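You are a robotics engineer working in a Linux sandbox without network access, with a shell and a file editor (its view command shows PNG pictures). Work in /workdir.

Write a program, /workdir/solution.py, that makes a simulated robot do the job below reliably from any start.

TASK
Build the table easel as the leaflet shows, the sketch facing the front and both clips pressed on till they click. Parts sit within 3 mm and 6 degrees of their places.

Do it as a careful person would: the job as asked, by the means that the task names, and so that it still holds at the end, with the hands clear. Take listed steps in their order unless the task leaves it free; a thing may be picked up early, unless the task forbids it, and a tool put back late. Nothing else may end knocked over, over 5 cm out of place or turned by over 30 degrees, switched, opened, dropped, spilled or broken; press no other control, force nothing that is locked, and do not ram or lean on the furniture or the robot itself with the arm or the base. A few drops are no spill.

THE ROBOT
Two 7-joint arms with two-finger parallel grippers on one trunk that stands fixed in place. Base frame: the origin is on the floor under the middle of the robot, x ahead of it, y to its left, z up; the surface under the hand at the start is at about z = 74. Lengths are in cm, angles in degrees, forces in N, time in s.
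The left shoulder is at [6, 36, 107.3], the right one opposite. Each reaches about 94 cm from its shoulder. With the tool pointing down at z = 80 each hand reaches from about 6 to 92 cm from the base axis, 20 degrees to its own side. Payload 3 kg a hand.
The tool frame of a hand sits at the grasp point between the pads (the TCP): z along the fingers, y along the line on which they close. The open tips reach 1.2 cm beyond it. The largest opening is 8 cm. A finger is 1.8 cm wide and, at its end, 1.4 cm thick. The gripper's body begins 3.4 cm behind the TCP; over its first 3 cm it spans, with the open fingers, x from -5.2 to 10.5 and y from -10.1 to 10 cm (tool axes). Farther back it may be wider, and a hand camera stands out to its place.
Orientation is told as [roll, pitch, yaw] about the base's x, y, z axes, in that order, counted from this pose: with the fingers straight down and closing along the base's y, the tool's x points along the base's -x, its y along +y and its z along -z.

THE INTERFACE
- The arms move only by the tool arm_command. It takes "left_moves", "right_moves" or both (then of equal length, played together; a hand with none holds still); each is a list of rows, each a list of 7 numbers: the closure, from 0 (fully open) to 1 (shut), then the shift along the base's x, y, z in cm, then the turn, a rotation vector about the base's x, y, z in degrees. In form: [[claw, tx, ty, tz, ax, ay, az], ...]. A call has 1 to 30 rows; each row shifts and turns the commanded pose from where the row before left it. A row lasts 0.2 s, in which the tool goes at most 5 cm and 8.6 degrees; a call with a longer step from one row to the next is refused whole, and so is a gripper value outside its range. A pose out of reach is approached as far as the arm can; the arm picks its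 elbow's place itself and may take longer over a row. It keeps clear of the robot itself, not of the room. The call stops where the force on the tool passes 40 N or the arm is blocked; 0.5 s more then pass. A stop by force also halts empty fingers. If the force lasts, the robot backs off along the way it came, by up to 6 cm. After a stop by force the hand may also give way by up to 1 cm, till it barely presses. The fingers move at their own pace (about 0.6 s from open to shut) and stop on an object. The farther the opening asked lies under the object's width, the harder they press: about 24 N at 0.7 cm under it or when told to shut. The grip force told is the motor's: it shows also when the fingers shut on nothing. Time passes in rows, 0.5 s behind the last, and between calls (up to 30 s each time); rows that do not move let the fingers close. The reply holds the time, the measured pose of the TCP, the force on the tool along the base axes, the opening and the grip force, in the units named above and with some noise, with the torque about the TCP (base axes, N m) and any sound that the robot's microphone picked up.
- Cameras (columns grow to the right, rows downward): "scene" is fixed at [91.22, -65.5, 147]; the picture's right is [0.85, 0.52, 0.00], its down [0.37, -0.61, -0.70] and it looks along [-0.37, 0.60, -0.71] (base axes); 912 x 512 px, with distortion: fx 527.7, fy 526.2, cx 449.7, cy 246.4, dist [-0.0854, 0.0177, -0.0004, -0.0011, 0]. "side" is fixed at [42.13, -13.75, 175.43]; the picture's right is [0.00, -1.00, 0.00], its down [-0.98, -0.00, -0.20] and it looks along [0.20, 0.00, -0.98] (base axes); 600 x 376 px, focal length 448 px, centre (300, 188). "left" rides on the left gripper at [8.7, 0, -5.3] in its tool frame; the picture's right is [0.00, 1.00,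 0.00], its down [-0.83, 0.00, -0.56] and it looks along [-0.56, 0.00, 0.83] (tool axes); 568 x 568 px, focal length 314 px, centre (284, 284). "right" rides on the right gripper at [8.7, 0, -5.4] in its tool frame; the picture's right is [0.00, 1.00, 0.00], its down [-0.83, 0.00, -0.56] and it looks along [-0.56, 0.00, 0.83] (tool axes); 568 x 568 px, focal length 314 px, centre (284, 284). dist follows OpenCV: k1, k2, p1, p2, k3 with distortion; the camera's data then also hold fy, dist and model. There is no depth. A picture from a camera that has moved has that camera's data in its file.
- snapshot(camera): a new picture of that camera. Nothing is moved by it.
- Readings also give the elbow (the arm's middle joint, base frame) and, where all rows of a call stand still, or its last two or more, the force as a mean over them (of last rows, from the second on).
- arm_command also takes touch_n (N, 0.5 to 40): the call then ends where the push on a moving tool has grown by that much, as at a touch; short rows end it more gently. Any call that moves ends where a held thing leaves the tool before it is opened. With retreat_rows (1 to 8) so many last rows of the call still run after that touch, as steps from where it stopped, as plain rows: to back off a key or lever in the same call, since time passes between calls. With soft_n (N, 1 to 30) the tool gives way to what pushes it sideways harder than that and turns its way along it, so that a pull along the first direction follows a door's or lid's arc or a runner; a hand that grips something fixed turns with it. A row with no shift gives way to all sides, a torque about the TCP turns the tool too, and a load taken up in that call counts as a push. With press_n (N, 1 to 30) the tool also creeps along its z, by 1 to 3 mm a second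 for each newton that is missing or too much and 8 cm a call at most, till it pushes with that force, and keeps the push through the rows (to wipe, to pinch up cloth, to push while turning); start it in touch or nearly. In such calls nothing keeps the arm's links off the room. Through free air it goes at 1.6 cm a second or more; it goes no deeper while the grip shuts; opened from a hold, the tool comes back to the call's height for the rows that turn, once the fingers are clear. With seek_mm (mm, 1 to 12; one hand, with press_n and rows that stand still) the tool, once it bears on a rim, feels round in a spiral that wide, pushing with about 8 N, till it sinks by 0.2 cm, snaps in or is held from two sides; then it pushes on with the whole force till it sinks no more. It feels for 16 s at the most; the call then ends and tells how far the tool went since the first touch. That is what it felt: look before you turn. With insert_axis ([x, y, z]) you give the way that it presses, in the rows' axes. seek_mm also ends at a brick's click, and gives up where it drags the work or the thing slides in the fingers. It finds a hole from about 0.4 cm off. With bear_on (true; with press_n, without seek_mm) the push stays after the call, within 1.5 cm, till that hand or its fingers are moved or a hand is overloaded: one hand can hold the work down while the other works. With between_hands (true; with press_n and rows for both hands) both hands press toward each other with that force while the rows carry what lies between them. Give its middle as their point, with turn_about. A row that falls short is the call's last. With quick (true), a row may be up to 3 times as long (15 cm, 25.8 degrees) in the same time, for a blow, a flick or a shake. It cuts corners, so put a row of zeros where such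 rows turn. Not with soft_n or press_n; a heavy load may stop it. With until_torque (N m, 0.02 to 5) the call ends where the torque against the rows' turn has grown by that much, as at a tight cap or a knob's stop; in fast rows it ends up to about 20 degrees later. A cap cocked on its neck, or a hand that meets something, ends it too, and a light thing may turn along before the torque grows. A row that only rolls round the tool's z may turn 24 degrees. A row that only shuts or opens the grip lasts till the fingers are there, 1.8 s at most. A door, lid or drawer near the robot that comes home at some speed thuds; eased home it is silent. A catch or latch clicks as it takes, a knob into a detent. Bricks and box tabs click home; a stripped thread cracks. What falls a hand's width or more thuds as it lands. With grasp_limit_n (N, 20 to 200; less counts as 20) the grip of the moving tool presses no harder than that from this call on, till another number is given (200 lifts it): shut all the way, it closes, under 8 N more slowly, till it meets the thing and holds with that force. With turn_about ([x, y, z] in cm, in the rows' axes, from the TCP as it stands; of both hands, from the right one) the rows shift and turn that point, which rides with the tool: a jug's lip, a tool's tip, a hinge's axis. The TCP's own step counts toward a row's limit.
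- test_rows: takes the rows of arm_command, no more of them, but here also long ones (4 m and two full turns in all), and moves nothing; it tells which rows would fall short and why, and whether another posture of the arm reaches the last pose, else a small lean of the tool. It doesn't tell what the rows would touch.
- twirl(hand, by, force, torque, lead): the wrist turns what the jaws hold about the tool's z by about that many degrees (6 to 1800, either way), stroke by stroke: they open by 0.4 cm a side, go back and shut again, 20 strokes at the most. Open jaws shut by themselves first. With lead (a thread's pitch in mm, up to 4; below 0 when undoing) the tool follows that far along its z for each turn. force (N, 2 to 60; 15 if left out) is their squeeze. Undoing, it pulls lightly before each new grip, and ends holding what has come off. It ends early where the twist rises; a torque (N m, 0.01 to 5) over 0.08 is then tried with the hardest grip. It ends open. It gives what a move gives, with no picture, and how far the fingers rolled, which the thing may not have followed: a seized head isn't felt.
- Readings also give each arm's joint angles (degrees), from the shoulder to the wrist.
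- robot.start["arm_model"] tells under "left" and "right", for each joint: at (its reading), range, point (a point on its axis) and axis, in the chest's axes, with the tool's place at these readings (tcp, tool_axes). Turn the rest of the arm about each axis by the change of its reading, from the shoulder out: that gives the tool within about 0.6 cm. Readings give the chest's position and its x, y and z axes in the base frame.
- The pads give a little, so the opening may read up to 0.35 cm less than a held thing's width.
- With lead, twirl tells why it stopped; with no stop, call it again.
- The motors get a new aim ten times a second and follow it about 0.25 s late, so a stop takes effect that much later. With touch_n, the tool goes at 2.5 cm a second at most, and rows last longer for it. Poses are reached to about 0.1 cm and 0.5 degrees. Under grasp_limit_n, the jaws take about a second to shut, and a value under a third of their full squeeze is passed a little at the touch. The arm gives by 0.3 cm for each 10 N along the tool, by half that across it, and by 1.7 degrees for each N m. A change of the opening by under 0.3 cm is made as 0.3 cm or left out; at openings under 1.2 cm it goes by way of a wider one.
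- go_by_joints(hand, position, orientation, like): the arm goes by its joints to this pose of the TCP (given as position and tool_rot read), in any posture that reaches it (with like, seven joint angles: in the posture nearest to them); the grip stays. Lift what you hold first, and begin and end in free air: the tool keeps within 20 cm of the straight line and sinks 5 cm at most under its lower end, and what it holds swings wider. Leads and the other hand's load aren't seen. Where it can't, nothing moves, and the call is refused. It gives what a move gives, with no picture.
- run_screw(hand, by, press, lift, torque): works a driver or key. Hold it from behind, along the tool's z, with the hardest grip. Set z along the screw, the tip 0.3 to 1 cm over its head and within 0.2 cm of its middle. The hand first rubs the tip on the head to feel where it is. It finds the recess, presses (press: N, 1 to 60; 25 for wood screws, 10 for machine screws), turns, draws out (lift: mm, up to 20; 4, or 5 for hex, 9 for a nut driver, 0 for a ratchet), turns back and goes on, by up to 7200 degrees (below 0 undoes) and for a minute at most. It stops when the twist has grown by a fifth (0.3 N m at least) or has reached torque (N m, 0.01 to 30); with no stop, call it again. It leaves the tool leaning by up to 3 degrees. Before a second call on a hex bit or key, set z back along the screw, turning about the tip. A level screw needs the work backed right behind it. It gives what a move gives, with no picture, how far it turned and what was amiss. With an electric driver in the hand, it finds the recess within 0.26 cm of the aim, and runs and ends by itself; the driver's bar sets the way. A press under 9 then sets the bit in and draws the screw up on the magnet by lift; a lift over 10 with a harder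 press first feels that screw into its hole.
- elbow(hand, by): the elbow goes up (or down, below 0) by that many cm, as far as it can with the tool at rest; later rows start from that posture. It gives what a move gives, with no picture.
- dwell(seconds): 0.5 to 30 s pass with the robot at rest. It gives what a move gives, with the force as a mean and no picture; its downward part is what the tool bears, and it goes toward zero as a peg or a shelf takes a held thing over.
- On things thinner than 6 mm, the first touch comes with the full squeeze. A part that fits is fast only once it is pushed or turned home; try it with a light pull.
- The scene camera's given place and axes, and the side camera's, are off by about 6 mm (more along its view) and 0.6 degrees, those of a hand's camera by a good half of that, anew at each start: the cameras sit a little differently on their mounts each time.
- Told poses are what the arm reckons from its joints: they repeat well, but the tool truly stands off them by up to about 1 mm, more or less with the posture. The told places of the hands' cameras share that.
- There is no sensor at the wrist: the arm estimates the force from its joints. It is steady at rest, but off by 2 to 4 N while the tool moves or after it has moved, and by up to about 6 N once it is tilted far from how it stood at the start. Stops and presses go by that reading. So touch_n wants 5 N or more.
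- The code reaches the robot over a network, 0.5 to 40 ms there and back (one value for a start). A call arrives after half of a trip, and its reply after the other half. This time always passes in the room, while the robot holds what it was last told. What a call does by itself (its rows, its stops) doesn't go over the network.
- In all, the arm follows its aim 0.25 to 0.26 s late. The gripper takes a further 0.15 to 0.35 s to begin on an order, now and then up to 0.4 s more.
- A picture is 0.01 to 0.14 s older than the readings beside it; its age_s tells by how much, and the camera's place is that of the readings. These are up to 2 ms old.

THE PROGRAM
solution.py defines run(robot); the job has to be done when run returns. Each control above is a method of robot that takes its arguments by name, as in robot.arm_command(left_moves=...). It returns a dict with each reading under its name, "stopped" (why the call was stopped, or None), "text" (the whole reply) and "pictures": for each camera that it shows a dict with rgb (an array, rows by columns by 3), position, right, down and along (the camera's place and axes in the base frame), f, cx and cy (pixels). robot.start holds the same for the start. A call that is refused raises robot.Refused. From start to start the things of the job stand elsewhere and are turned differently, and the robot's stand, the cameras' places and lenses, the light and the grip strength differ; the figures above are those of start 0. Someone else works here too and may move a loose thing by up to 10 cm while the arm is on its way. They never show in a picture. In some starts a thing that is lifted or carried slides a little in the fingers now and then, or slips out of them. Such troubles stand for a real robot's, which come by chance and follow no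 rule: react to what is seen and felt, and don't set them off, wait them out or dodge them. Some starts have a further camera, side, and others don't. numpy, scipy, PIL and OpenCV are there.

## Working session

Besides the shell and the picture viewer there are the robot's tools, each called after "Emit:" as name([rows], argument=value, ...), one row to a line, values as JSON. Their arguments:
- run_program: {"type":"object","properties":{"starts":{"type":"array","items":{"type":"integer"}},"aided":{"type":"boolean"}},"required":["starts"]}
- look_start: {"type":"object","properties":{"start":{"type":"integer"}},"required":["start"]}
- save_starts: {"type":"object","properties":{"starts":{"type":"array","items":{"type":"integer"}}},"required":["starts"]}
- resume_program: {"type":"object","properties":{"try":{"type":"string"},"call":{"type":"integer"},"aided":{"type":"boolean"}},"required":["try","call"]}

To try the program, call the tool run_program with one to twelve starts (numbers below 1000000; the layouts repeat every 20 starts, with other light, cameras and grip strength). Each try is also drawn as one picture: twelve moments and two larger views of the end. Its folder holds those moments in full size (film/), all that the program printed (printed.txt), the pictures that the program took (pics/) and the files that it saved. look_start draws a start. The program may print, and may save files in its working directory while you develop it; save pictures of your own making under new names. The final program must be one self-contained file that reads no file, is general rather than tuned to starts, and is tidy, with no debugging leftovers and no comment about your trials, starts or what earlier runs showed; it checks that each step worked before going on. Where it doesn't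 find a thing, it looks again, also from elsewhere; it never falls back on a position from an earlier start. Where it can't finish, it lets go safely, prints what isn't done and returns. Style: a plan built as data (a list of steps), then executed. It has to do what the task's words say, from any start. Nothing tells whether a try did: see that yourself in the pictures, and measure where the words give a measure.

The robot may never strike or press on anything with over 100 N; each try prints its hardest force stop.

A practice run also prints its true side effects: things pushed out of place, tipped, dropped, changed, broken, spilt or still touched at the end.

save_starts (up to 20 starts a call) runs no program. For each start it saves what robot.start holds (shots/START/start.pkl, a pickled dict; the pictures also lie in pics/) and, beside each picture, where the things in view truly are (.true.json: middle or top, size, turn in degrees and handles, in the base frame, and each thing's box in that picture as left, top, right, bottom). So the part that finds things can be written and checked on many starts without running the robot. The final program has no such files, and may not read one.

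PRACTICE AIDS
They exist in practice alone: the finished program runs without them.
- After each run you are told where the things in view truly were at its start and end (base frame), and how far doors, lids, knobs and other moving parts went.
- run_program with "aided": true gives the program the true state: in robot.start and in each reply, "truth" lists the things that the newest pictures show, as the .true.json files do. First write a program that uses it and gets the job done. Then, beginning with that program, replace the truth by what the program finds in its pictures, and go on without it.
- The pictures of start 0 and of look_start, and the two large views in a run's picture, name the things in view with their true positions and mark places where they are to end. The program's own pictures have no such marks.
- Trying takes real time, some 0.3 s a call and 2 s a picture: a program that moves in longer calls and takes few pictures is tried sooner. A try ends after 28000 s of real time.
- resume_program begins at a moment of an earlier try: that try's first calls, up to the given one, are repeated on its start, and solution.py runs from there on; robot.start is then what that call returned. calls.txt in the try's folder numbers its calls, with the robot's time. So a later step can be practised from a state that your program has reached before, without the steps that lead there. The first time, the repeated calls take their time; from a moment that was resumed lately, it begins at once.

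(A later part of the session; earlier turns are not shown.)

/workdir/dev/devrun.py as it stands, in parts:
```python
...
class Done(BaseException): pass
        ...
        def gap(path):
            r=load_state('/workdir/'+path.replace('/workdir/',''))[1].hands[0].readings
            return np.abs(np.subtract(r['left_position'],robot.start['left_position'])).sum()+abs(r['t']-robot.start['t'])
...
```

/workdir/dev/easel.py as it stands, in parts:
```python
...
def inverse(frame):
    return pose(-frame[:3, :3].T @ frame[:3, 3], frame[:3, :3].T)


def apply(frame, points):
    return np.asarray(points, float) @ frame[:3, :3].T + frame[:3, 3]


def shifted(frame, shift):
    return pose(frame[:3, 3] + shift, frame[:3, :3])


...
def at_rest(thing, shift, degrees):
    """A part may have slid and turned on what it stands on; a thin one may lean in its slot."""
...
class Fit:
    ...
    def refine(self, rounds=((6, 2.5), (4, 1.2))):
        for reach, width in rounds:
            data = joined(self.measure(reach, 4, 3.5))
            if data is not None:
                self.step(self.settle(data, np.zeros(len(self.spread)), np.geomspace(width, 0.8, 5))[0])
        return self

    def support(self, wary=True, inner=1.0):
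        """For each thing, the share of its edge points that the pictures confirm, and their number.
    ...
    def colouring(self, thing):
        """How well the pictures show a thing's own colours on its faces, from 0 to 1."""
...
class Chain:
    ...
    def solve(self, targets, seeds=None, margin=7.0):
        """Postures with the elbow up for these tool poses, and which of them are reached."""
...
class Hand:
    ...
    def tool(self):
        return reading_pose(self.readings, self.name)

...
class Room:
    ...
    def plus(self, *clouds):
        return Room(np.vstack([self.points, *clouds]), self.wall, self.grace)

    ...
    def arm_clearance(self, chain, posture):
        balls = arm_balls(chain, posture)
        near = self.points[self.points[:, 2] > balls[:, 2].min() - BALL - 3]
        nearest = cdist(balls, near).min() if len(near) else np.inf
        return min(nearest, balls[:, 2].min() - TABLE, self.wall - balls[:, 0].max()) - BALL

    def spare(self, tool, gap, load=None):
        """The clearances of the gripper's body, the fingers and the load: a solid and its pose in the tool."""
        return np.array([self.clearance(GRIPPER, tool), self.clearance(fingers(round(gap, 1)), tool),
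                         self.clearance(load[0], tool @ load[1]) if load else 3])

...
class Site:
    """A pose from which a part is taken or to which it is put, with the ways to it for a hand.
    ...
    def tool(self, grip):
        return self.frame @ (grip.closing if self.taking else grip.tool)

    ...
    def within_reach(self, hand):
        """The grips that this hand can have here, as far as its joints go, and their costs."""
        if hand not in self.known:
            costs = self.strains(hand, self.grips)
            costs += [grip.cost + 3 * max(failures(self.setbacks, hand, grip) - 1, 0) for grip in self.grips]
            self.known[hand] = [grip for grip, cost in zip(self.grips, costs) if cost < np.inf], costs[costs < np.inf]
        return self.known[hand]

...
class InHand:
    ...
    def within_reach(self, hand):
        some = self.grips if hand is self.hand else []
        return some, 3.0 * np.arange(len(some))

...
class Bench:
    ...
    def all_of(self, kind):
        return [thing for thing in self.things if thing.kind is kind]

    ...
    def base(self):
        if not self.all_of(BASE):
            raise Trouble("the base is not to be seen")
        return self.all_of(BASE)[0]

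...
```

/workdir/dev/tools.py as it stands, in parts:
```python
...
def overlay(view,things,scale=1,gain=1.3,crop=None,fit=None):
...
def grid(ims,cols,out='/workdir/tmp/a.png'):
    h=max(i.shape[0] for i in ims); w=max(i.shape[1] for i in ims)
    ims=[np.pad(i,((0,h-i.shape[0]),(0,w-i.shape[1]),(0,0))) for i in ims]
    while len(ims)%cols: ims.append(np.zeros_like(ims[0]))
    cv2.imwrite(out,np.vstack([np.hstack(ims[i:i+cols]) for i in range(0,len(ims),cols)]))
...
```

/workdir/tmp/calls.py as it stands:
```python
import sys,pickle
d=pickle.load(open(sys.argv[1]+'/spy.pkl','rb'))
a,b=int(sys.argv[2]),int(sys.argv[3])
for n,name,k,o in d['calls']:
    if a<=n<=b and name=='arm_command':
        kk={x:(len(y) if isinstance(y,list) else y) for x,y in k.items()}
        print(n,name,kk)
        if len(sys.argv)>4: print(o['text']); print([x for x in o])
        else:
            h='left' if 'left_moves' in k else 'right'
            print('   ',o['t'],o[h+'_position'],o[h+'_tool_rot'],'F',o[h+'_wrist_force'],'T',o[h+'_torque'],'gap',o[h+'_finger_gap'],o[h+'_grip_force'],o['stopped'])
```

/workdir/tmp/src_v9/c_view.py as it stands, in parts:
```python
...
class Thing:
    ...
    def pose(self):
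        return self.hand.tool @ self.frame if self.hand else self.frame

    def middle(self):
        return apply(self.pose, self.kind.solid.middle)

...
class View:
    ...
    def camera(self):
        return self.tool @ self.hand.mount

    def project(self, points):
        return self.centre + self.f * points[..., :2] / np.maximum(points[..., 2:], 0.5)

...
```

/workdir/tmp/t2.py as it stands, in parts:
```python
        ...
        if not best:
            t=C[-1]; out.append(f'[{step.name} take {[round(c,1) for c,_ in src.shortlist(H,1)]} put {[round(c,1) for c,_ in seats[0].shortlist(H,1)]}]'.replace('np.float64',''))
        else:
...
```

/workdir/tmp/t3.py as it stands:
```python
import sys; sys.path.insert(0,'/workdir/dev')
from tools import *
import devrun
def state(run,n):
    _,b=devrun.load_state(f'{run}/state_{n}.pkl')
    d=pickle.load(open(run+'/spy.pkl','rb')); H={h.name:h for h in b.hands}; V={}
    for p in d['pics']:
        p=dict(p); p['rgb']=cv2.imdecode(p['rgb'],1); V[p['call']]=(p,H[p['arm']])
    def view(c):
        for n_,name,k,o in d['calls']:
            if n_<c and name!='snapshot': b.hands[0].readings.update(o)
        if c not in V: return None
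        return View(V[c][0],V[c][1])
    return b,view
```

```bash
cd /workdir; cat > tmp/z2.py <<'E'
import sys; sys.path.insert(0,'/workdir/tmp')
from t3 import *
b,view=state('runs/047_start83',441)
cup=b.all_of(CUP)[0]
room=b.room(cup)
site=Site(CUP,cup.pose,room,taking=True)
print(b.hands[0].chain.low,b.hands[0].chain.high, b.hands[0].chain.points[:2])
for h in b.hands[:1]:
    g,c=site.within_reach(h)
    part=apply(site.frame,CUP.outline)
    for x,cc in zip(g,c):
        if x.tool[2,3] not in(5.3,5.2) : continue
        t=site.tool(x); p=h.chain.solve([t])[0][0]
        r=room.plus(part)
        print(x.tool[:3,3].round(1),t[:3,2].round(2),t[:3,0].round(2),round(cc,1),p[3].round(),r.spare(t,site.gap(x)).round(1)[:2],round(room.arm_clearance(h.chain,p),1),[r.spare(shifted(t,-k*t[:3,2]),site.gap(x)).min().round(1) for k in (2,4,6,8)])
print(GRIPPER.blocks.min(1),GRIPPER.blocks.max(1))
E
python3 tmp/z2.py 2>&1 | sed 's/np.float64//g' | head -70; grep -h "cup middle" /dev/null; for s in 3 23 43 63; do for f in runs/*_start$s/log.txt; do echo $f $(grep -h "found cup" $f | head -1) $(grep -h "way cup" $f|head -1); done; done 2>/dev/null | tail -8
```

```text
[-164.  -99. -164.    6. -164.  -33. -209.] [164.  99. 164. 174. 164. 179. 119.] [[  5.9756  36.0024 107.29  ]
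 [  5.9756  36.0024 107.29  ]]
[0.  0.  5.3] [ 0.85  0.18 -0.5 ] [-0.49 -0.1  -0.87] 5.9 51.0 [-2.7  0.8] -6.0 [(-3.4), (-4.4), (-4.2), (-4.2)]
[0.  0.  5.3] [ 0.85  0.18 -0.5 ] [0.49 0.1  0.87] 4.3 51.0 [-2.7  0.8] -6.0 [(-3.4), (-4.4), (-4.2), (-4.2)]
[0.  0.  5.3] [ 0.78  0.17 -0.61] [-0.6  -0.13 -0.79] 3.2 52.0 [-1.8  0.8] -6.0 [(-2.2), (-3.2), (-4.3), (-4.3)]
[0.  0.  5.3] [ 0.78  0.17 -0.61] [0.6  0.13 0.79] 3.2 52.0 [-1.8  0.8] -6.0 [(-2.2), (-3.2), (-4.3), (-4.3)]
[0.  0.  5.3] [ 0.69  0.15 -0.71] [-0.69 -0.15 -0.71] 2.5 51.0 [-0.1  0.8] -5.8 [(-1.1), (-2.6), (-2.6), (-2.6)]
[0.  0.  5.3] [ 0.69  0.15 -0.71] [0.69 0.15 0.71] 2.5 51.0 [-0.1  0.8] -5.8 [(-1.1), (-2.6), (-2.6), (-2.6)]
[0.  0.  5.3] [ 0.6   0.13 -0.79] [-0.78 -0.17 -0.61] 2.5 46.0 [0.5 0.8] -6.1 [(0.5), (0.5), (-0.1), (-0.3)]
[0.  0.  5.3] [ 0.6   0.13 -0.79] [0.78 0.17 0.61] 2.5 46.0 [0.5 0.8] -6.1 [(0.5), (0.5), (0.4), (0.4)]
[0.  1.1 5.3] [ 0.85  0.18 -0.5 ] [0.49 0.1  0.87] 4.4 55.0 [-3.3  0.8] -6.3 [(-4.0), (-4.4), (-4.4), (-3.7)]
[0.  1.1 5.3] [ 0.78  0.17 -0.61] [-0.6  -0.13 -0.79] 3.4 56.0 [-2.5  0.8] -6.2 [(-2.8), (-3.9), (-4.2), (-4.2)]
[0.  1.1 5.3] [ 0.78  0.17 -0.61] [0.6  0.13 0.79] 3.3 56.0 [-2.5  0.8] -6.2 [(-2.8), (-3.9), (-4.2), (-4.2)]
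[0.  1.1 5.3] [ 0.69  0.15 -0.71] [-0.69 -0.15 -0.71] 2.5 56.0 [-0.7  0.8] -6.4 [(-1.9), (-3.3), (-3.4), (-3.4)]
[0.  1.1 5.3] [ 0.69  0.15 -0.71] [0.69 0.15 0.71] 2.5 56.0 [-0.7  0.8] -6.4 [(-1.9), (-3.3), (-3.4), (-3.4)]
[0.  1.1 5.3] [ 0.6   0.13 -0.79] [-0.78 -0.17 -0.61] 2.1 53.0 [-0.2  0.8] -6.1 [(-0.4), (-0.4), (-0.4), (-0.4)]
[0.  1.1 5.3] [ 0.6   0.13 -0.79] [0.78 0.17 0.61] 2.1 53.0 [-0.2  0.8] -6.1 [(-0.4), (-0.4), (-0.4), (-0.4)]
[0.  1.1 5.3] [ 0.49  0.1  -0.87] [-0.85 -0.18 -0.5 ] 2.4 45.0 [0.9 0.8] -5.8 [(0.8), (0.5), (-0.2), (-0.5)]
[0.  1.1 5.3] [ 0.49  0.1  -0.87] [0.85 0.18 0.5 ] 2.4 45.0 [2.2 0.8] -5.8 [(0.8), (1.8), (1.9), (1.6)]
[ 0.  -1.1  5.3] [ 0.85  0.18 -0.5 ] [-0.49 -0.1  -0.87] 5.9 46.0 [-2.1  0.8] -5.8 [(-3.1), (-4.0), (-4.0), (-4.2)]
[ 0.  -1.1  5.3] [ 0.85  0.18 -0.5 ] [0.49 0.1  0.87] 5.2 46.0 [-1.8  0.8] -5.8 [(-3.1), (-4.0), (-4.0), (-4.2)]
[ 0.  -1.1  5.3] [ 0.78  0.17 -0.61] [-0.6  -0.13 -0.79] 4.2 46.0 [-1.1  0.8] -5.8 [(-1.5), (-2.4), (-3.9), (-4.5)]
[ 0.  -1.1  5.3] [ 0.78  0.17 -0.61] [0.6  0.13 0.79] 4.2 46.0 [-1.1  0.8] -5.8 [(-1.5), (-2.4), (-3.9), (-4.5)]
[ 0.  -1.1  5.3] [ 0.69  0.15 -0.71] [-0.69 -0.15 -0.71] 3.8 44.0 [0.6 0.8] -5.9 [(-0.4), (-1.8), (-1.8), (-1.8)]
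[ 0.  -1.1  5.3] [ 0.69  0.15 -0.71] [0.69 0.15 0.71] 3.8 44.0 [0.7 0.8] -5.9 [(-0.4), (-1.8), (-1.8), (-1.8)]
[-1.7  0.   5.2] [ 0.85  0.18 -0.5 ] [-0.49 -0.1  -0.87] 7.3 45.0 [-2.7 -0.4] -6.1 [(-4.0), (-4.4), (-4.3), (-4.3)]
[-1.7  0.   5.2] [ 0.85  0.18 -0.5 ] [0.49 0.1  0.87] 6.8 45.0 [-2.7 -0.4] -6.1 [(-4.0), (-4.4), (-4.3), (-4.3)]
[-1.7  0.   5.2] [ 0.78  0.17 -0.61] [-0.6  -0.13 -0.79] 5.9 45.0 [-1.8 -0.4] -6.1 [(-2.2), (-3.0), (-4.2), (-4.4)]
[-1.7  0.   5.2] [ 0.78  0.17 -0.61] [0.6  0.13 0.79] 5.9 45.0 [-1.8 -0.4] -6.1 [(-2.2), (-3.0), (-4.2), (-4.4)]
[-1.7  0.   5.2] [ 0.69  0.15 -0.71] [-0.69 -0.15 -0.71] 5.7 42.0 [ 0.3 -0.4] -5.9 [(-1.1), (-2.4), (-2.6), (-2.6)]
[-1.7  0.   5.2] [ 0.69  0.15 -0.71] [0.69 0.15 0.71] 5.7 42.0 [ 0.3 -0.4] -5.9 [(-1.1), (-2.4), (-2.6), (-2.6)]
[1.7 0.  5.2] [ 0.85  0.18 -0.5 ] [0.49 0.1  0.87] 5.8 56.0 [-2.7 -0.4] -6.2 [(-3.6), (-4.4), (-4.3), (-4.3)]
[1.7 0.  5.2] [ 0.78  0.17 -0.61] [-0.6  -0.13 -0.79] 4.8 57.0 [-1.9 -0.4] -6.4 [(-2.3), (-3.2), (-4.1), (-4.2)]
[1.7 0.  5.2] [ 0.78  0.17 -0.61] [0.6  0.13 0.79] 4.6 57.0 [-1.9 -0.4] -6.4 [(-2.3), (-3.2), (-4.1), (-4.2)]
[1.7 0.  5.2] [ 0.69  0.15 -0.71] [-0.69 -0.15 -0.71] 3.8 57.0 [-0.1 -0.4] -6.0 [(-1.2), (-2.5), (-2.6), (-2.6)]
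[1.7 0.  5.2] [ 0.69  0.15 -0.71] [0.69 0.15 0.71] 3.8 57.0 [-0.1 -0.4] -6.0 [(-1.2), (-2.5), (-2.6), (-2.6)]
[1.7 0.  5.2] [ 0.6   0.13 -0.79] [-0.78 -0.17 -0.61] 3.4 54.0 [ 0.3 -0.2] -6.1 [(-0.2), (0.2), (0.1), (0.1)]
[1.7 0.  5.2] [ 0.6   0.13 -0.79] [0.78 0.17 0.61] 3.4 54.0 [ 0.3 -0.2] -6.1 [(-0.2), (0.2), (0.1), (0.1)]
[1.7 0.  5.2] [ 0.49  0.1  -0.87] [-0.85 -0.18 -0.5 ] 3.6 47.0 [1.1 0. ] -5.9 [(0.0), (1.2), (1.1), (0.0)]
[1.7 0.  5.2] [ 0.49  0.1  -0.87] [0.85 0.18 0.5 ] 3.6 47.0 [1.8 0. ] -5.9 [(0.0), (1.2), (2.1), (2.1)]
[0.  1.7 5.2] [ 0.15 -0.69 -0.71] [ 0.15 -0.69  0.71] 5.8 40.0 [ 0.4 -0.4] -1.2 [(-0.4), (1.0), (2.3), (3.0)]
[0.  1.7 5.2] [ 0.15 -0.69 -0.71] [-0.15  0.69 -0.71] 5.8 41.0 [ 0.2 -0.4] -1.2 [(-0.4), (1.0), (2.0), (3.0)]
[0.  1.7 5.2] [ 0.17 -0.78 -0.61] [ 0.13 -0.6   0.79] 6.1 43.0 [ 0.4 -0.4] -0.7 [(-0.5), (0.9), (2.3), (3.0)]
[0.  1.7 5.2] [ 0.17 -0.78 -0.61] [-0.13  0.6  -0.79] 6.0 43.0 [-0.9 -0.4] -0.7 [(-0.5), (-0.2), (0.6), (1.5)]
[0.  1.7 5.2] [ 0.18 -0.85 -0.5 ] [ 0.1  -0.49  0.87] 6.9 43.0 [ 0.4 -0.4] 0.2 [(-0.7), (0.8), (2.0), (2.9)]
[0.  1.7 5.2] [ 0.18 -0.85 -0.5 ] [-0.1   0.49 -0.87] 6.9 43.0 [-2.2 -0.4] 0.2 [(-1.2), (-0.8), (-0.8), (-0.0)]
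[[ -3.2 -10.3 -11. ]
 [ -5.3  -1.6  -8.3]
 [  7.3  -1.4  -8.4]
 [  2.   -0.6 -10.2]
 [ -4.5  -4.5 -22. ]
 [ -3.2  -8.6 -16. ]] [[  3.2  10.3  -3.4]
 [ -2.    1.6  -4.5]
 [ 11.2   1.4  -4.4]
 [  9.    0.6  -6.6]
 [  4.5   4.5 -11. ]
 [  3.2   8.6 -11. ]]
runs/028_start3/log.txt 20 24s found cup 0.87 [85.94 1.77 77] [0 0 1]
runs/030_start3/log.txt
runs/034_start23/log.txt 20 23s found cup 0.83 [86.01 1.82 77.02] [0 0 1]
runs/036_start43/log.txt 20 24s found cup 0.85 [85.83 1.91 77.01] [0 0 1]
runs/038_start63/log.txt 20 22s found cup 0.87 [86 1.78 77.04] [0 0 1]
```

```bash
cd /workdir; tail -3 runs/034_start23/log.txt runs/036_start43/log.txt runs/038_start63/log.txt | grep -E "==>|PRINT" ; awk '$1>=401 && $1<=580' runs/047_start85/log.txt | grep -v -E "measure|seeking" | cut -c1-170
```

```text
401 505s released 0.97 [-0.04 0.05 0.05 0.08 0.96 -0.15]
401 505s ==== cup
401 505s way cup put in right [0 -1.1 4.6] 3.6 22.48 [46.57 -1.93 74.85] None
406 519s relocate cup 0.94 0.95 107 [-0.1 -0.02 -0.03] [0.04 0.02 -1.4]
409 522s relocate cup 0.98 1 172 [0.01 0 0.04] [-0.07 0.03 0.45]
411 525s gripped 3.56 42.1 [0.4 -0.1 -1.5]
417 535s at [10.65] [[2.15 -0.02]] 0
421 544s watcher [-10.4 17.9 10.27] 60.63
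423 544s at [10.68] [[2.24 -0.04]] 0
427 549s at [2.04] [[0 0.02]] 0
427 549s rim 1.2 0 [0 0]
430 554s down -0.35 False [0.85] [[-0.01 0.01]] [1.5 -1.6 -0.3]
432 554s at [0.88] [[0.03 -0.01]] 0
434 558s home 0 [0.02] [[0 -0.01]] [-0.4 -0.6 -1.2] (0 0)
436 558s at [0] [[-0.01 -0.01]] 0
441 562s released 0.92 [-0.03 0.03 -0.01 0.27 -0.14 -0.24]
461 598s doubt cup 0.38 110
461 598s reconsider cup 0.24 0.49
491 678s found cup 0.5 [46.6 -1.64 77.65] [0.04 0 -1]
491 678s   seated left side [-0.02 -0.01 0.01 0.22 0.03 0.22]
491 678s   seated right side [0 -0.02 0 0.2 0.15 0.06]
491 678s   seated low rail [0 -0.05 0.02 0.18 -0.02 -0.05]
491 678s   seated top rail [-0.03 -0.02 -0.01 0.81 0.3 -0.09]
491 678s   seated ledge [-0.02 -0.13 0.01 0.06 0.14 0.09]
491 678s   seated board [-0.11 -0.31 -0.1 -1.01 0.14 0.08]
491 678s   seated left clip [-0.08 -0.03 -0.02 0.23 -0.22 -0.32]
491 678s   seated right clip [-0.11 -0.01 0 0.47 -0.34 -0.28]
491 678s ==== cup
491 678s way cup hand over right [-1.1 0 0.8] 3.6 56.28 [60.64 -12.21 108.12] [0 0 6]
496 714s relocate cup 0.91 0.73 100 [0.01 -0.16 0.09] [-0.07 -0.27 -0.49]
499 717s relocate cup 0.9 0.75 143 [0.02 -0.07 0.02] [-0.16 -0.09 -0.95]
501 720s gripped 3.55 42.3 [0.5 -1.9 -0.5]
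506 728s refit cup 0.85 (0.96 156) [-0.12 0.04 0.07] [0.32 3.23 -0.28]
509 734s relocate cup 0.98 0.48 199 [-0.09 0.03 -0.24] [0.53 1.75 -0.5]
509 734s PRINT Looking again, because the part is not where it was.
509 734s TROUBLE the part is not where it was
514 742s watcher [-7.92 -20.4 5.08] 45.8
516 742s ==== cup
516 742s way cup hand over right [-1.2 0.03 0.8] 3.6 54.64 [60.67 -12.19 100.97] [0 0 6]
524 767s relocate cup 0.97 0.48 199 [-0.11 0.01 -0.23] [-0.34 1.59 -0.34]
524 767s PRINT Looking again, because the part is not where it was.
524 767s TROUBLE the part is not where it was
529 776s watcher [-7.15 -20.57 -0.34] 60.63
544 800s   seated left side [-0.02 0 0.03 0.16 0.01 0.18]
544 800s   seated right side [-0.03 -0.04 0.01 0.09 0.25 0.22]
544 800s   seated low rail [-0.02 -0.04 0.02 0.28 0.05 -0.12]
544 800s   seated top rail [-0.03 -0.01 -0.01 0.83 0.14 -0.15]
544 800s   seated ledge [-0.02 -0.14 0.01 0.06 0.05 -0.07]
544 800s   seated board [-0.11 -0.31 -0.08 -1.17 0.12 -0.01]
544 800s   seated left clip [-0.08 0.02 0 0.1 -0.33 -0.37]
544 800s   seated right clip [-0.1 0.03 0.01 0.43 -0.33 -0.24]
544 800s ==== cup
544 800s way cup hand over right [-1.21 0.04 0.79] 3.6 54.72 [60.66 -12.19 100.97] [0 0 6]
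552 827s relocate cup 0.96 0.49 196 [-0.13 0.07 -0.19] [-0.17 1.47 -0.36]
555 830s relocate cup 0.78 0.37 350 [-0.18 -0.1 0.14] [-1.12 -0.2 0.09]
556 832s PRINT Looking again, because the fingers did not get round the part.
556 832s TROUBLE the fingers did not get round the part
561 842s watcher [-6.81 -20.65 -0.59] 60.63
563 842s ==== cup
563 842s way cup hand over right [-1.15 0.05 0.81] 3.6 55.29 [60.68 -12.18 101.04] [0 0 6]
572 870s relocate cup 0.96 0.48 201 [-0.04 -0.01 -0.2] [0.06 0.85 -0.4]
575 874s relocate cup 0.83 0.35 361 [-0.05 0.04 0.13] [0.05 -0.72 0.25]
576 875s PRINT Looking again, because the fingers did not get round the part.
576 875s TROUBLE the fingers did not get round the parttail: option used in invalid context -- 3
```

```bash
cd /workdir; cat src/d_fit.py; cat dev/tools.py | head -60
```

```text
# ---------------------------------------------------------------------------- fitting edges

EDGE_ERROR = 0.012
TRUST = 2.0
# The shifts and turns that some parts are free to make in their seats. The others sway with the sides.
PLAY = {SIDE: ((0.05, 0.06, 0.04), (0.4, 2.0, 0.4)), BOARD: ((0.3, 0.2, 0.05), (1.0, 0.4, 0.4)),
        CLIP: ((0.3, 0.1, 0.06), 1.0)}


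class Unknown:
    """A small motion of something about a frame, with the value and the spread expected of it."""

    def __init__(self, frame, shift, degrees, expected=np.zeros(6), start=np.zeros(6)):
        self.frame, self.expected, self.twist = frame, expected, start
        self.spread = np.r_[np.broadcast_to(shift, 3), np.radians(np.broadcast_to(degrees, 3))]

    def motion(self):
        return self.frame @ from_twist(self.twist) @ inverse(self.frame)

    def plausible(self):
        return (np.abs(self.twist - self.expected) < 3.5 * self.spread).all()


def at_rest(thing, shift, degrees):
    """A part may have slid and turned on what it stands on; a thin one may lean in its slot."""
    if np.abs(thing.pose[2, :3]).max() < 0.985:
        return loose(thing, shift, degrees)
    if thing.pose[2, 2] < 0.5:
        return Unknown(pose(thing.middle()), (shift, shift, 0.05), (0.3, 0.3, degrees))
    leaning = np.where(thing.kind.solid.high[1::-1] < 0.7, min(degrees, 2), 0.12)
    return Unknown(thing.pose, (shift, shift, 0.04), (*leaning, degrees))


def in_fingers(thing, shift, degrees, start=np.zeros(6)):
    """A part may slide along the pads and turn about their middle, but it stays flat against them."""
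    pads, rock = pose(0.3 * Z), thing.grip.rock
    flat = to_twist(inverse(thing.frame @ thing.grip.tool @ pads) @ pads) * (0, 1, 0, 1, 0, 1)
    return Unknown(pads, (shift, 0.1, shift), (rock, degrees, rock), flat + start, start)


def in_seat(thing, seat):
    """A part has a little play about its seat."""
    back = min((to_twist(inverse(thing.pose) @ seat @ twin) for twin in thing.kind.twins), key=np.linalg.norm)
    sway = 0.05 + 0.02 * (seat[2, 3] - TABLE)
    return Unknown(thing.pose, *PLAY.get(thing.kind, ((sway, 0.06, 0.04), 0.4)), back)


def loose(thing, shift, degrees):
    return Unknown(pose(thing.middle(), thing.pose[:3, :3]), shift, degrees)


# For every point: how the unknowns move it, the offsets and strengths of the picture's edges near it, the
# pixels in a centimetre, the edge that it lies on, the direction in the part along which it measures, and
# whether it lies within the part's outline.
EdgePoints = namedtuple("EdgePoints", "slopes offsets strengths scale edges ways inner")


def joined(rows):
    return EdgePoints(*map(np.concatenate, zip(*(points for _, points in rows)))) if rows else None


class Fit:
    """Moves things, and if asked the cameras, till their edges lie on those of the pictures.

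    `unknowns` maps each thing, hand (for its camera's mount) or view (for the arm's error in
    that picture) to an Unknown. Things that ride on another one name it in `carried`.
    """

    def __init__(self, views, unknowns, scene, carried=None):
        self.views, self.unknowns, self.carried = views, unknowns, carried or {}
        self.things = [key for key in unknowns if isinstance(key, Thing)]
        self.things += [thing for thing in self.carried if thing not in unknowns]
        self.scene = list(dict.fromkeys(self.things + list(scene)))
        self.columns = {key: slice(6 * i, 6 * i + 6) for i, key in enumerate(unknowns)}
        self.spread = np.concatenate([u.spread for u in unknowns.values()] + [[]])

    def motion(self, key):
        return self.unknowns[key].motion() if key in self.unknowns else np.eye(4)

    def frames(self, view):
        """The tool's frame and the world's, as this view's camera has them."""
        tool = inverse(self.motion(view.hand) @ view.hand.mount)
        return tool, tool @ inverse(view.tool @ self.motion(view))

    def parent(self, thing, view):
        """The frame in which a thing's pose is kept, as this view's camera has it."""
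        tool, world = self.frames(view)
        if thing.hand:
            return tool if thing.hand is view.hand else world @ view.partner_tool
        return world @ self.motion(self.carried.get(thing))

    def seen_pose(self, thing, view):
        return self.parent(thing, view) @ self.motion(thing) @ thing.frame

    def slopes(self, thing, view, points, pull):
        """How each unknown moves the picture of these points along `pull`."""
        tool, world = self.frames(view)
        movers = [(thing, self.parent(thing, view), 1), (view.hand, tool, -1)]
        if thing.hand is not view.hand:
            movers += [(view, tool, -1), (self.carried.get(thing), world, 1)]
        slopes = np.zeros((len(points), len(self.spread)))
        for key, parent, sign in movers:
            if key in self.unknowns:
                frame = parent @ self.unknowns[key].frame
                arm = points - apply(frame, self.unknowns[key].twist[:3])
                slopes[:, self.columns[key]] = sign * np.c_[pull @ frame[:3, :3],
                                                            np.cross(arm, pull) @ frame[:3, :3]]
        return slopes

    def hiders(self, view):
        tool, world = self.frames(view)
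        return [(thing.kind.solid, self.seen_pose(thing, view)) for thing in self.scene] + [
            (PALM, tool), (view.fingers, tool), (GRIPPER, world @ view.partner_tool),
            (view.partner_fingers, world @ view.partner_tool)]

    def visible(self, view, points):
        """Which of these points, given in the camera's frame, are in the picture and not hidden."""
        keep = (points[:, 2] > 2) & view.contains(view.project(points))
        keep[keep] = first_hit(self.hiders(view), points[keep]) > 0.997
        return keep

    def samples(self, view, thing, spacing):
        """Visible points on a thing's edges: place, pixel, edge normal in the picture, edge number."""
        ends = apply(self.seen_pose(thing, view), thing.kind.edges)
        numbers = np.flatnonzero(ends[:, :, 2].max(1) > 2)
        ends = ends[numbers]
        lengths = np.linalg.norm(np.diff(view.project(ends), axis=1)[:, 0], axis=1)
        counts = np.clip((lengths - 2) / spacing, 0, 60).round().astype(int)
        edge = np.repeat(np.arange(len(ends)), counts)
        part = (np.arange(len(edge)) - np.repeat(counts.cumsum() - counts, counts) + 1) / (counts[edge] + 1)
        way = ends[edge, 1] - ends[edge, 0]
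        points = ends[edge, 0] + part[:, None] * way
        pixels = view.project(points)
        along = unit(view.project(points + 1e-3 * way) - pixels)
        keep = self.visible(view, points)
        return points[keep], pixels[keep], along[keep] @ [[0, 1], [-1, 0]], numbers[edge[keep]]

    def measure(self, reach, spacing, apart):
        """The edge points of each thing in each picture."""
        rows = []
        for view in self.views:
            for thing in self.things:
                points, pixels, normals, edges = self.samples(view, thing, spacing)
                keep = uncrowded(pixels, normals, apart)
                points, pixels, normals, edges = points[keep], pixels[keep], normals[keep], edges[keep]
                if len(points) < 3:
                    continue
                pull = np.c_[normals, -(normals * points[:, :2]).sum(1) / points[:, 2]] * view.f / points[:, 2:]
                frame = self.seen_pose(thing, view)
                inside = [np.isfinite(thing.kind.solid.hit(
                    inverse(frame)[:3, 3], view.rays(pixels + side * normals) @ frame[:3, :3])) for side in (-2, 2)]
                offsets, strengths = view.edges_near(pixels, normals, reach, thing.kind.colour, inside)
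                scale, ways = np.linalg.norm(pull, axis=1), unit(pull) @ frame[:3, :3]
                offsets -= (scale * thing.kind.inset(edges, ways))[:, None]
                rows.append((thing, EdgePoints(self.slopes(thing, view, points, pull), offsets, strengths,
                                               scale, edges, ways, inside[0] & inside[1])))
        return rows

    def twists(self):
        return np.concatenate([u.twist for u in self.unknowns.values()])

    def step(self, change):
        for key, unknown in self.unknowns.items():
            unknown.twist = unknown.twist + change[self.columns[key]]

    def settle(self, data, change, widths):
        """Robust least squares from `change` on, each point drawn to its best edge nearby.

        The points of one edge may all be a little out together, as its look depends on the light.
        """
        slopes, offsets, strengths, scale, edges = data[:5]
        rows, firsts = np.arange(len(slopes)), np.flatnonzero(np.diff(edges, prepend=-1))
        twists = np.concatenate([u.twist - u.expected for u in self.unknowns.values()])
        for width in widths:
            misses = offsets - (slopes @ change)[:, None]
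            weights = strengths * np.exp(-0.5 * (misses / width) ** 2)
            best = weights.argmax(1)
            weight = TRUST * weights[rows, best] / max(width, 1.0) ** 2
            both, bias = np.c_[slopes, offsets[rows, best]], EDGE_ERROR * scale
            common = np.add.reduceat(both * (weight * bias)[:, None], firsts)
            sums = (both.T * weight) @ both - (common.T / (1 + np.add.reduceat(weight * bias ** 2, firsts))) @ common
            normal = sums[:-1, :-1] + np.diag(self.spread ** -2)
            change = np.linalg.solve(normal, sums[:-1, -1] - twists / self.spread ** 2)
        return change, weights[rows, best].sum() - 0.5 * (((twists + change) / self.spread) ** 2).sum()

    def search(self, reach):
        """Tries many motions within the expected spread and takes the best."""
        data = joined(self.measure(reach, 7, 0))
        if data is None:
            return self
        slopes, offsets, strengths = data[:3]
        width = max(1.5, reach / 9)
        table = (strengths[:, :, None] * np.exp(
            -0.5 * ((offsets[:, :, None] - np.arange(-reach - 1, reach + 2)) / width) ** 2)).max(1)
        table[:, [0, -1]] = 0
        trials = np.random.default_rng(0).normal(size=(2500, len(self.spread))) * self.spread
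        trials[0] = 0
        cells = np.clip(np.rint(trials @ slopes.T) + reach + 1, 0, 2 * reach + 2).astype(int)
        scores = table[np.arange(len(table)), cells].sum(1)
        seeds = trials[np.r_[0, np.argsort(-scores)[:14]]]
        widths = np.geomspace(1.5 * width, 1.1, 8)
        self.step(max((self.settle(data, seed, widths) for seed in seeds), key=lambda found: found[1])[0])
        return self

    def refine(self, rounds=((6, 2.5), (4, 1.2))):
        for reach, width in rounds:
            data = joined(self.measure(reach, 4, 3.5))
            if data is not None:
                self.step(self.settle(data, np.zeros(len(self.spread)), np.geomspace(width, 0.8, 5))[0])
        return self

    def support(self, wary=True, inner=1.0):
        """For each thing, the share of its edge points that the pictures confirm, and their number.

        If wary, the edges across each axis count on their own too: a bar's long edges can't outvote its ends.
        `inner` is how much it counts that an edge between two faces of the thing doesn't show.
        """
        rows, result = self.measure(4, 4, 3.5), dict.fromkeys(self.things, (0.0, 0))
        for thing in self.things:
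            data = joined([row for row in rows if row[0] is thing])
            if data is not None:
                found = (data.strengths * (np.abs(data.offsets) < 1.2)).max(1) > 0.25
                weights = data.ways ** 2 * np.where(data.inner & ~found, inner, 1)[:, None]
                overall = found.sum() / weights.sum()
                by_axis = (found @ weights + 6 * overall) / (weights.sum(0) + 6)
                result[thing] = min(overall, by_axis.min() + 0.2 if wary else 1), len(found)
        return result

    def colouring(self, thing):
        """How well the pictures show a thing's own colours on its faces, from 0 to 1."""
        kind, total, weight = thing.kind, 0.0, 1e-9
        for view in self.views:
            frame = self.seen_pose(thing, view)
            points = apply(frame, kind.skin)
            area = -(kind.skin_normals @ frame[:3, :3].T * unit(points)).sum(1) / (points ** 2).sum(1)
            keep = np.flatnonzero(area > 0)
            keep = keep[self.visible(view, points[keep])]
            if len(keep):
                own, paper = (sample(view.likeness(colour), view.project(points[keep])[None])[0]
                              for colour in (kind.colour, "paper"))
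                total += np.where(kind.papered[keep], paper, own) @ area[keep]
                weight += area[keep].sum()
        return total / weight

    def quality(self, thing):
        share, count = self.support()[thing]
        return share * count / (count + 4) * self.colouring(thing)

    def commit(self):
        for thing in self.things:
            thing.frame = rigid(self.motion(self.carried.get(thing)) @ self.motion(thing) @ thing.frame)
        for key, unknown in self.unknowns.items():
            if isinstance(key, View):
                key.tool = key.tool @ unknown.motion()
            elif not isinstance(key, Thing):
                key.mount = unknown.motion() @ key.mount
            unknown.twist = np.zeros(6)
        return self


def uncrowded(pixels, normals, apart):
    """Leaves out the points that have another, parallel edge so near that the two blur together."""
    keep = np.ones(len(pixels), bool)
    if apart and len(pixels):
        i, j = cKDTree(pixels).query_pairs(apart + 1.5, output_type="ndarray").T
        across = np.abs(((pixels[i] - pixels[j]) * normals[i]).sum(1))
        crowded = (np.abs((normals[i] * normals[j]).sum(1)) > 0.9) & (across > 0.7) & (across < apart)
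        keep[i[crowded]] = keep[j[crowded]] = False
    return keep
import sys,pickle; sys.path.insert(0,'/workdir/dev')
from easel import *
import easel
class FakeHand:
    def __init__(s,n):
        s.name=n; s.told_mount=pose((8.66,0,-5.37 if n=='left' else -5.41),np.c_[Y,unit(np.array([-.8268,0,-.5625])),unit(np.array([-.5625,0,.8268]))]); s.mount=s.told_mount.copy()
KINDS={'easel base':BASE,'easel side':SIDE,'cross rail':RAIL,'pencil ledge':LEDGE,'drawing board':BOARD,'stump cup':CUP,'board clip':CLIP,'slotted rack':RACK,'board holder':HOLDER}
def truth_things(tr):
    out=[]
    for t in tr:
        if t['name'] in KINDS:
            k=KINDS[t['name']]; R=turn(Z,t['yaw'])@turn(X,t['tilt'])
            out.append(Thing(k,pose(np.array(t['centre'])-R@k.solid.middle,R)))
    return out
def overlay(view,things,scale=1,gain=1.3,crop=None,fit=None):
    im=np.clip(255*(view.rgb/255.)**(1/gain),0,255).astype(np.uint8)[:,:,::-1]
    im=cv2.resize(im,None,fx=scale,fy=scale,interpolation=cv2.INTER_CUBIC)
    f=fit or Fit([view],{t:loose(t,1,1) for t in things},things) if things else None
    for t in things:
        pts,px,n,e=f.samples(view,t,3.5)
        for p in px:
            q=((p+.5)*scale-.5).round().astype(int); im[q[1],q[0]]=(255,255,0)
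            if scale>=2: im[q[1]:q[1]+2,q[0]:q[0]+2]=(255,255,0)
    if crop is not None: im=im[int(crop[1]*scale):int(crop[3]*scale),int(crop[0]*scale):int(crop[2]*scale)]
    return cv2.rotate(im,cv2.ROTATE_180)
def grid(ims,cols,out='/workdir/tmp/a.png'):
    h=max(i.shape[0] for i in ims); w=max(i.shape[1] for i in ims)
    ims=[np.pad(i,((0,h-i.shape[0]),(0,w-i.shape[1]),(0,0))) for i in ims]
    while len(ims)%cols: ims.append(np.zeros_like(ims[0]))
    cv2.imwrite(out,np.vstack([np.hstack(ims[i:i+cols]) for i in range(0,len(ims),cols)]))
def tw(T): t=to_twist(T); return np.r_[t[:3],np.degrees(t[3:])].round(3)
def yaw_of(T): return round(float(np.degrees(np.arctan2(T[1,0],T[0,0]))),2)
np.set_printoptions(suppress=True,linewidth=200)
def load_spy(path):
    d=pickle.load(open(path+'/spy.pkl','rb')); H={n:FakeHand(n) for n in('left','right')}
    for n in H:
        if len(d['start_pics'])>1: H[n].told_mount=inverse(reading_pose(d['start'],n))@camera_pose(d['start_pics'][n]); H[n].mount=H[n].told_mount.copy()
    V=[]
    for p in d['pics']:
        p=dict(p); p['rgb']=cv2.imdecode(p['rgb'],1); v=View(p,H[p['arm']],p['gap']); v.tag=p['tag']; v.truth=p['truth']; V.append(v)
    return d,H,V
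def all_truth(s):
    import json,glob
    out={}
    for f in sorted(glob.glob(f'/workdir/shots/{s}/pics/*.true.json')):
        j=json.load(open(f)); j=j['things'] if isinstance(j,dict) and 'things' in j else j
        for t in j: out[(t['name'],tuple(t['centre']))]=t
    return list(out.values())
```

```bash
cd /workdir; awk '$1>=441 && $1<=491' runs/047_start85/log.txt | cut -c1-200 | head -40; python3 tmp/calls.py runs/047_start85 441 462 | cut -c1-120; for f in runs/034_start23 runs/036_start43 runs/038_start63; do grep PRINT $f/log.txt | tail -1; done
```

```text
441 562s measure si 0.81/113 si 0.86/272 ra 0.98/221 ra 0.99/201 le 0.84/187 bo 0.90/150 cl 0.90/10 cl 0.96/49 ba 0.57/403 [0.14 0 0.01]
441 562s released 0.92 [-0.03 0.03 -0.01 0.27 -0.14 -0.24]
461 598s measure si 0.75/195 si 0.82/219 ra 0.92/378 ra 0.92/368 le 0.78/330 bo 0.85/594 cl 0.96/131 cl 0.86/64 cu 0.38/110 ba 0.76/760 [0.04 0 0.04]
461 598s doubt cup 0.38 110
461 598s seeking cup 2 False 0.24
461 598s seeking cup 14 False 0.49
461 598s seeking cup 2 True 0.49
461 598s seeking cup 16 True 0.49
461 598s seeking cup 8 True 0.49
461 598s reconsider cup 0.24 0.49
461 598s seeking cup 1 False 0.23
461 598s seeking cup 14 False 0.49
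461 598s seeking cup 1 True 0.49
461 598s seeking cup 16 True 0.49
461 598s seeking cup 8 True 0.49
479 643s seeking cup 1 False 0.23
479 643s seeking cup 13 False 0.4
479 643s seeking cup 1 True 0.4
479 643s seeking cup 16 True 0.43
479 643s seeking cup 8 True 0.43
491 678s seeking cup 1 False 0.33
491 678s seeking cup 11 False 0.4
491 678s seeking cup 1 True 0.4
491 678s seeking cup 16 True 0.5
491 678s seeking cup 8 True 0.5
491 678s found cup 0.5 [46.6 -1.64 77.65] [0.04 0 -1]
491 678s   seated left side [-0.02 -0.01 0.01 0.22 0.03 0.22]
491 678s   seated right side [0 -0.02 0 0.2 0.15 0.06]
491 678s   seated low rail [0 -0.05 0.02 0.18 -0.02 -0.05]
491 678s   seated top rail [-0.03 -0.02 -0.01 0.81 0.3 -0.09]
491 678s   seated ledge [-0.02 -0.13 0.01 0.06 0.14 0.09]
491 678s   seated board [-0.11 -0.31 -0.1 -1.01 0.14 0.08]
491 678s   seated left clip [-0.08 -0.03 -0.02 0.23 -0.22 -0.32]
491 678s   seated right clip [-0.11 -0.01 0 0.47 -0.34 -0.28]
491 678s ==== cup
491 678s way cup hand over right [-1.1 0 0.8] 3.6 56.28 [60.64 -12.21 108.12] [0 0 6]
443 arm_command {'left_moves': 29}
    568.7 [36.01, 56.03, 112.97] [-0.2, -0.3, 0.1] F [-0.3, 0.7, -0.9] T [-0.23, -0.23, -0.04] gap 7.96 0.2 None
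445 arm_command {'right_moves': 20}
    573.2 [35.93, -56.01, 113.01] [0.3, 0.2, 0.0] F [1.1, -0.7, -0.7] T [0.0, 0.16, 0.02] gap 4.56 0.1 None
446 arm_command {'left_moves': 7}
    575.9 [45.64, 26.36, 111.11] [0.0, 23.9, 0.2] F [-0.9, 1.6, 0.2] T [-0.36, -0.16, 0.43] gap 7.96 0.0 None
447 arm_command {'right_moves': 7}
    578.6 [45.55, -26.46, 111.24] [0.0, 24.3, -0.1] F [-0.1, -1.1, -2.7] T [-0.06, -0.03, 0.11] gap 4.56 0.1 None
450 arm_command {'left_moves': 5}
    580.9 [65.64, 24.19, 111.2] [0.0, 23.8, 0.2] F [0.3, 2.3, -0.1] T [-0.47, 0.11, 0.23] gap 7.96 0.1 None
451 arm_command {'right_moves': 5}
    583.2 [65.47, -24.34, 111.29] [0.1, 24.1, 0.0] F [1.0, -1.7, -1.8] T [0.16, -0.02, -0.09] gap 4.56 0.0 None
454 arm_command {'left_moves': 11}
    586.0 [56.8, 24.83, 108.54] [-0.1, 11.8, -85.0] F [-0.1, 0.4, -0.3] T [-0.07, 0.08, 0.15] gap 7.96 0.1 None
455 arm_command {'right_moves': 11}
    588.8 [56.98, -25.02, 108.68] [-0.1, 12.0, 85.2] F [0.5, -0.6, -1.2] T [0.16, 0.2, 0.18] gap 4.56 0.0 None
458 arm_command {'left_moves': 19}
    593.2 [56.6, 20.26, 108.18] [0.2, 15.1, 65.3] F [-0.7, 1.0, 1.0] T [-0.19, 0.02, 0.03] gap 7.96 0.1 None
459 arm_command {'right_moves': 19}
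    597.5 [56.36, -20.15, 108.29] [-0.1, 15.1, -65.4] F [0.8, -0.4, -0.4] T [0.04, 0.02, 0.14] gap 4.56 0.0 None
510 890s PRINT Not done: board, left clip, right clip, cup.
515 1124s PRINT Not done: top rail, ledge, board, left clip, right clip, cup.
1095 2294s PRINT Not done: right clip, cup.
```

```bash
cd /workdir; cat > tmp/z3.py <<'E'
import sys; sys.path.insert(0,'/workdir/tmp')
from t3 import *
b,view=state('runs/047_start85',491)
cup=b.all_of(CUP)[0]; cup.frame=b.base.pose@PLAN[-1].seat
ims=[]
for c in (448,449,452,453,456,457,460,461,439,440,441):
    v=view(c)
    if v is None: continue
    f=Fit([v],{cup:at_rest(cup,.05,.5)},b.things).refine()
    p=v.project(apply(inverse(v.camera()),cup.middle())[None])[0]
    print(c,v.hand.name,f.support()[cup],f.support(inner=.3)[cup],round(f.colouring(cup),2),p.round())
    if 0<p[0]<568 and 0<p[1]<568:
        crop=np.clip([p[0]-40,p[1]-40,p[0]+40,p[1]+40],0,568)
        ims+=[overlay(v,[],3,crop=crop),overlay(v,[cup],3,crop=crop,fit=f)]
grid(ims,4)
E
python3 tmp/z3.py; cat src/c_view.py
```

```text
448 left (0.0, 0) (0.0, 0) 0.0 [ 73. 278.]
449 right (np.float64(0.5999999999999999), 15) (np.float64(0.7377049180327867), 15) 0.84 [466. 278.]
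452 left (np.float64(0.3809523809523805), 21) (np.float64(0.6722689075630243), 21) 0.51 [ 73. 115.]
453 right (np.float64(0.4285714285714282), 28) (np.float64(0.6349206349206344), 28) 0.75 [465. 115.]
456 left (np.float64(0.3333333333333331), 9) (np.float64(0.545454545454545), 9) 0.49 [201. 394.]
457 right (np.float64(0.6249999999999994), 8) (np.float64(0.8474576271186434), 8) 0.73 [367. 373.]
460 left (np.float64(0.0), 4) (np.float64(0.0), 4) 0.0 [284. -19.]
461 right (np.float64(0.6956521739130432), 23) (np.float64(0.82051282051282), 23) 0.64 [268.  22.]
440 right (np.float64(0.9350649350649342), 77) (np.float64(0.9523809523809513), 77) 0.9 [279. 282.]
441 left (np.float64(0.6499999999999998), 60) (np.float64(0.8351177730192716), 60) 0.67 [273. 158.]


# ---------------------------------------------------------------------------- things and pictures

TABLE = 74.0
# Shades of each material: logarithms of red to green, blue to green and brightness, against the table's.
SHADES = {
    "table": [(0, 0, 0), (0, 0, -0.6), (0.04, 0.02, 0.25)],
    "paper": [(0.18, 0.05, 0.7), (0.18, 0.03, 0.2), (0.17, 0.03, -0.5), (0.14, 0, -1.3)],
    "red wood": [(0.55, -0.15, -0.2), (0.48, -0.06, -0.1), (0.4, 0.02, 0.1), (0.32, 0.08, 0.35),
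                 (0.55, -0.2, -1.0), (0.68, -0.2, -1.2), (0.45, -0.2, -1.3)],
    "pale wood": [(0.34, -0.18, 0.3), (0.36, -0.25, -0.1), (0.38, -0.33, -0.4), (0.36, -0.35, -0.9)],
    "brown wood": [(0.39, -0.12, 0), (0.4, -0.24, -0.6), (0.31, -0.09, -0.45), (0.39, -0.29, -0.95)],
    "dark wood": [(0.34, -0.05, -0.2), (0.35, -0.1, -0.6), (0.35, -0.2, -0.9), (0.33, -0.18, -1.3)],
    "red": [(0.62, 0.12, 0.3), (0.78, 0.08, 0.1), (0.93, 0.03, -0.1), (1.08, 0, -0.2), (1.25, -0.05, -0.3),
            (0.9, -0.15, -0.9), (1.08, -0.18, -1.0), (1.27, -0.2, -1.0)],
    "blue": [(-0.03, 0.27, -0.1), (-0.15, 0.38, -0.4), (-0.33, 0.47, -0.7), (-0.28, 0.32, -1.1), (-0.2, 0.17, -1.6)],
}
SHADE_SPREAD = np.float32([0.06, 0.06, 0.35])


class Thing:
    """One part and where it is believed to be: on its own, or in a hand."""

    def __init__(self, kind, frame):
        self.kind, self.frame, self.hand, self.grip = kind, frame, None, None
        self.setbacks = []

    @property
    def pose(self):
        return self.hand.tool @ self.frame if self.hand else self.frame

    def middle(self):
        return apply(self.pose, self.kind.solid.middle)

    def pass_to(self, hand):
        self.frame, self.hand = inverse(hand.tool) @ self.pose if hand else self.pose, hand


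GRIPPER = Solid([
    taper((-3.2, 3.2), (-10.3, 10.3), (-11, -3.4), top_x=(-2.1, 2.1)),
    block((-5.3, -2), (-1.6, 1.6), (-8.3, -4.5)),
    block((7.3, 11.2), (-1.4, 1.4), (-8.4, -4.4)),
    taper((2, 5), (-0.6, 0.6), (-10.2, -6.6), top_x=(7, 9)),
    block((-4.5, 4.5), (-4.5, 4.5), (-22, -11)),
    block((-3.2, 3.2), (-8.6, 8.6), (-16, -11))])
PALM = Solid([block((-2.2, 2.4), (-11, 11), (-6, -3.2))])


@functools.cache
def fingers(gap, margin=0.0):
    y, m = gap / 2, margin
    return Solid(mirrored([block((-0.9 - m, 0.9 + m), (y - m, y + 1.4 + m), (-1.0 - m, 1.2 + m)),
                           taper((-1.05 - m, 1.05 + m), (y + 1.0 - m, y + 2.6 + m), (-3.6, -1.0),
                                 top_x=(-0.9 - m, 0.9 + m), top_y=(y + 0.6 - m, y + 1.5 + m))]))


def camera_pose(picture):
    axes = np.c_[picture["right"], picture["down"], picture["along"]]
    return pose(picture["position"], Rotation.from_matrix(axes).as_matrix())


class View:
    """A picture from a hand's camera."""

    def __init__(self, picture, hand):
        self.hand, self.f = hand, picture["f"]
        self.centre = np.array([picture["cx"], picture["cy"]]) - 0.5
        self.rgb = np.asarray(picture["rgb"], np.float32)
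        self.tool = pose(hand.tool[:3, 3], (camera_pose(picture) @ inverse(hand.told_mount))[:3, :3])
        self.partner_tool = hand.partner.tool
        self.fingers, self.partner_fingers = (fingers(round(each.gap, 1), 0.12) for each in (hand, hand.partner))
        logs = np.log(cv2.GaussianBlur(self.rgb, (0, 0), 0.8) + 8)
        self.shades = logs @ np.float32([[1, 0, 1 / 3], [-1, -1, 1 / 3], [0, 1, 1 / 3]])
        self.likenesses = None

    def camera(self):
        return self.tool @ self.hand.mount

    def project(self, points):
        return self.centre + self.f * points[..., :2] / np.maximum(points[..., 2:], 0.5)

    def rays(self, pixels):
        return np.concatenate([(pixels - self.centre) / self.f, np.ones_like(pixels[..., :1])], axis=-1)

    def contains(self, pixels, border=5):
        return ((pixels > border) & (pixels < np.array(self.rgb.shape[1::-1]) - 1 - border)).all(-1)

    def likeness(self, colour):
        """How much each pixel looks like this material, from 0 to 1."""
        if self.likenesses is None:
            shades = ((self.shades - self.hand.table_shade) / SHADE_SPREAD).reshape(-1, 3)
            square, odds = (shades * shades) @ np.ones(3, np.float32), {}
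            for name, typical in SHADES.items():
                nearest = np.min([t @ t - shades @ (2 * t) for t in np.float32(typical) / SHADE_SPREAD], axis=0)
                odds[name] = (1 + (square + nearest).reshape(self.rgb.shape[:2]) / 5) ** -4
            best = np.max(list(odds.values()), axis=0) + 1e-3
            self.likenesses = {name: value / best for name, value in odds.items()}
        return self.likenesses[colour]

    def edges_near(self, pixels, normals, reach, colour, inside):
        """The offsets and strengths of the strongest edges on the line across each point."""
        steps = np.arange(-reach - 3, reach + 4)
        lines = pixels[:, None] + steps[:, None] * normals[:, None]
        along = (normals @ [[0, 1], [-1, 0]])[:, None]
        profile = sum(sample(self.rgb, lines + k * along) for k in (-1.5, 0, 1.5)) / 3
        slope = np.linalg.norm(profile[:, 3:-1] - profile[:, 1:-3], axis=-1)
        before, here, after = slope[:, :-2], slope[:, 1:-1], slope[:, 2:]
        peak = (here >= before) & (here > after) & self.contains(lines[:, 3:-3], 1)
        offsets = steps[3:-3] + 0.5 * (before - after) / np.minimum(before - 2 * here + after, -1e-3) * peak
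        contrast = (here / (8 + 0.08 * np.linalg.norm(profile[:, 3:-3], axis=-1))) ** 2
        like = sample(self.likeness(colour), lines)
        strengths = peak * contrast / (1 + contrast)
        for side, within in zip((like[:, :-6] + like[:, 1:-5], like[:, 5:-1] + like[:, 6:]), inside):
            strengths = strengths * np.where(within[:, None], 0.3 + 0.35 * side, 1 - 0.15 * side)
        best = np.argsort(-strengths, axis=1)[:, :3 + reach // 4]
        return np.take_along_axis(offsets, best, 1), np.take_along_axis(strengths, best, 1)


def sample(image, pixels):
    """The image's values at a two-dimensional array of pixel places."""
    return cv2.remap(image, pixels.astype(np.float32), None, cv2.INTER_LINEAR)


def first_hit(solids, rays):
    """Where rays from the camera first meet one of these solids, each given with its pose in the camera."""
    first, ways = np.full(len(rays), np.inf), unit(rays)
    for solid, frame in solids:
        centre = apply(frame, solid.middle)
        near = centre @ centre - (ways @ centre) ** 2 < solid.radius ** 2
        if near.any():
            first[near] = np.minimum(first[near], solid.hit(inverse(frame)[:3, 3], rays[near] @ frame[:3, :3]))
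    return first
```

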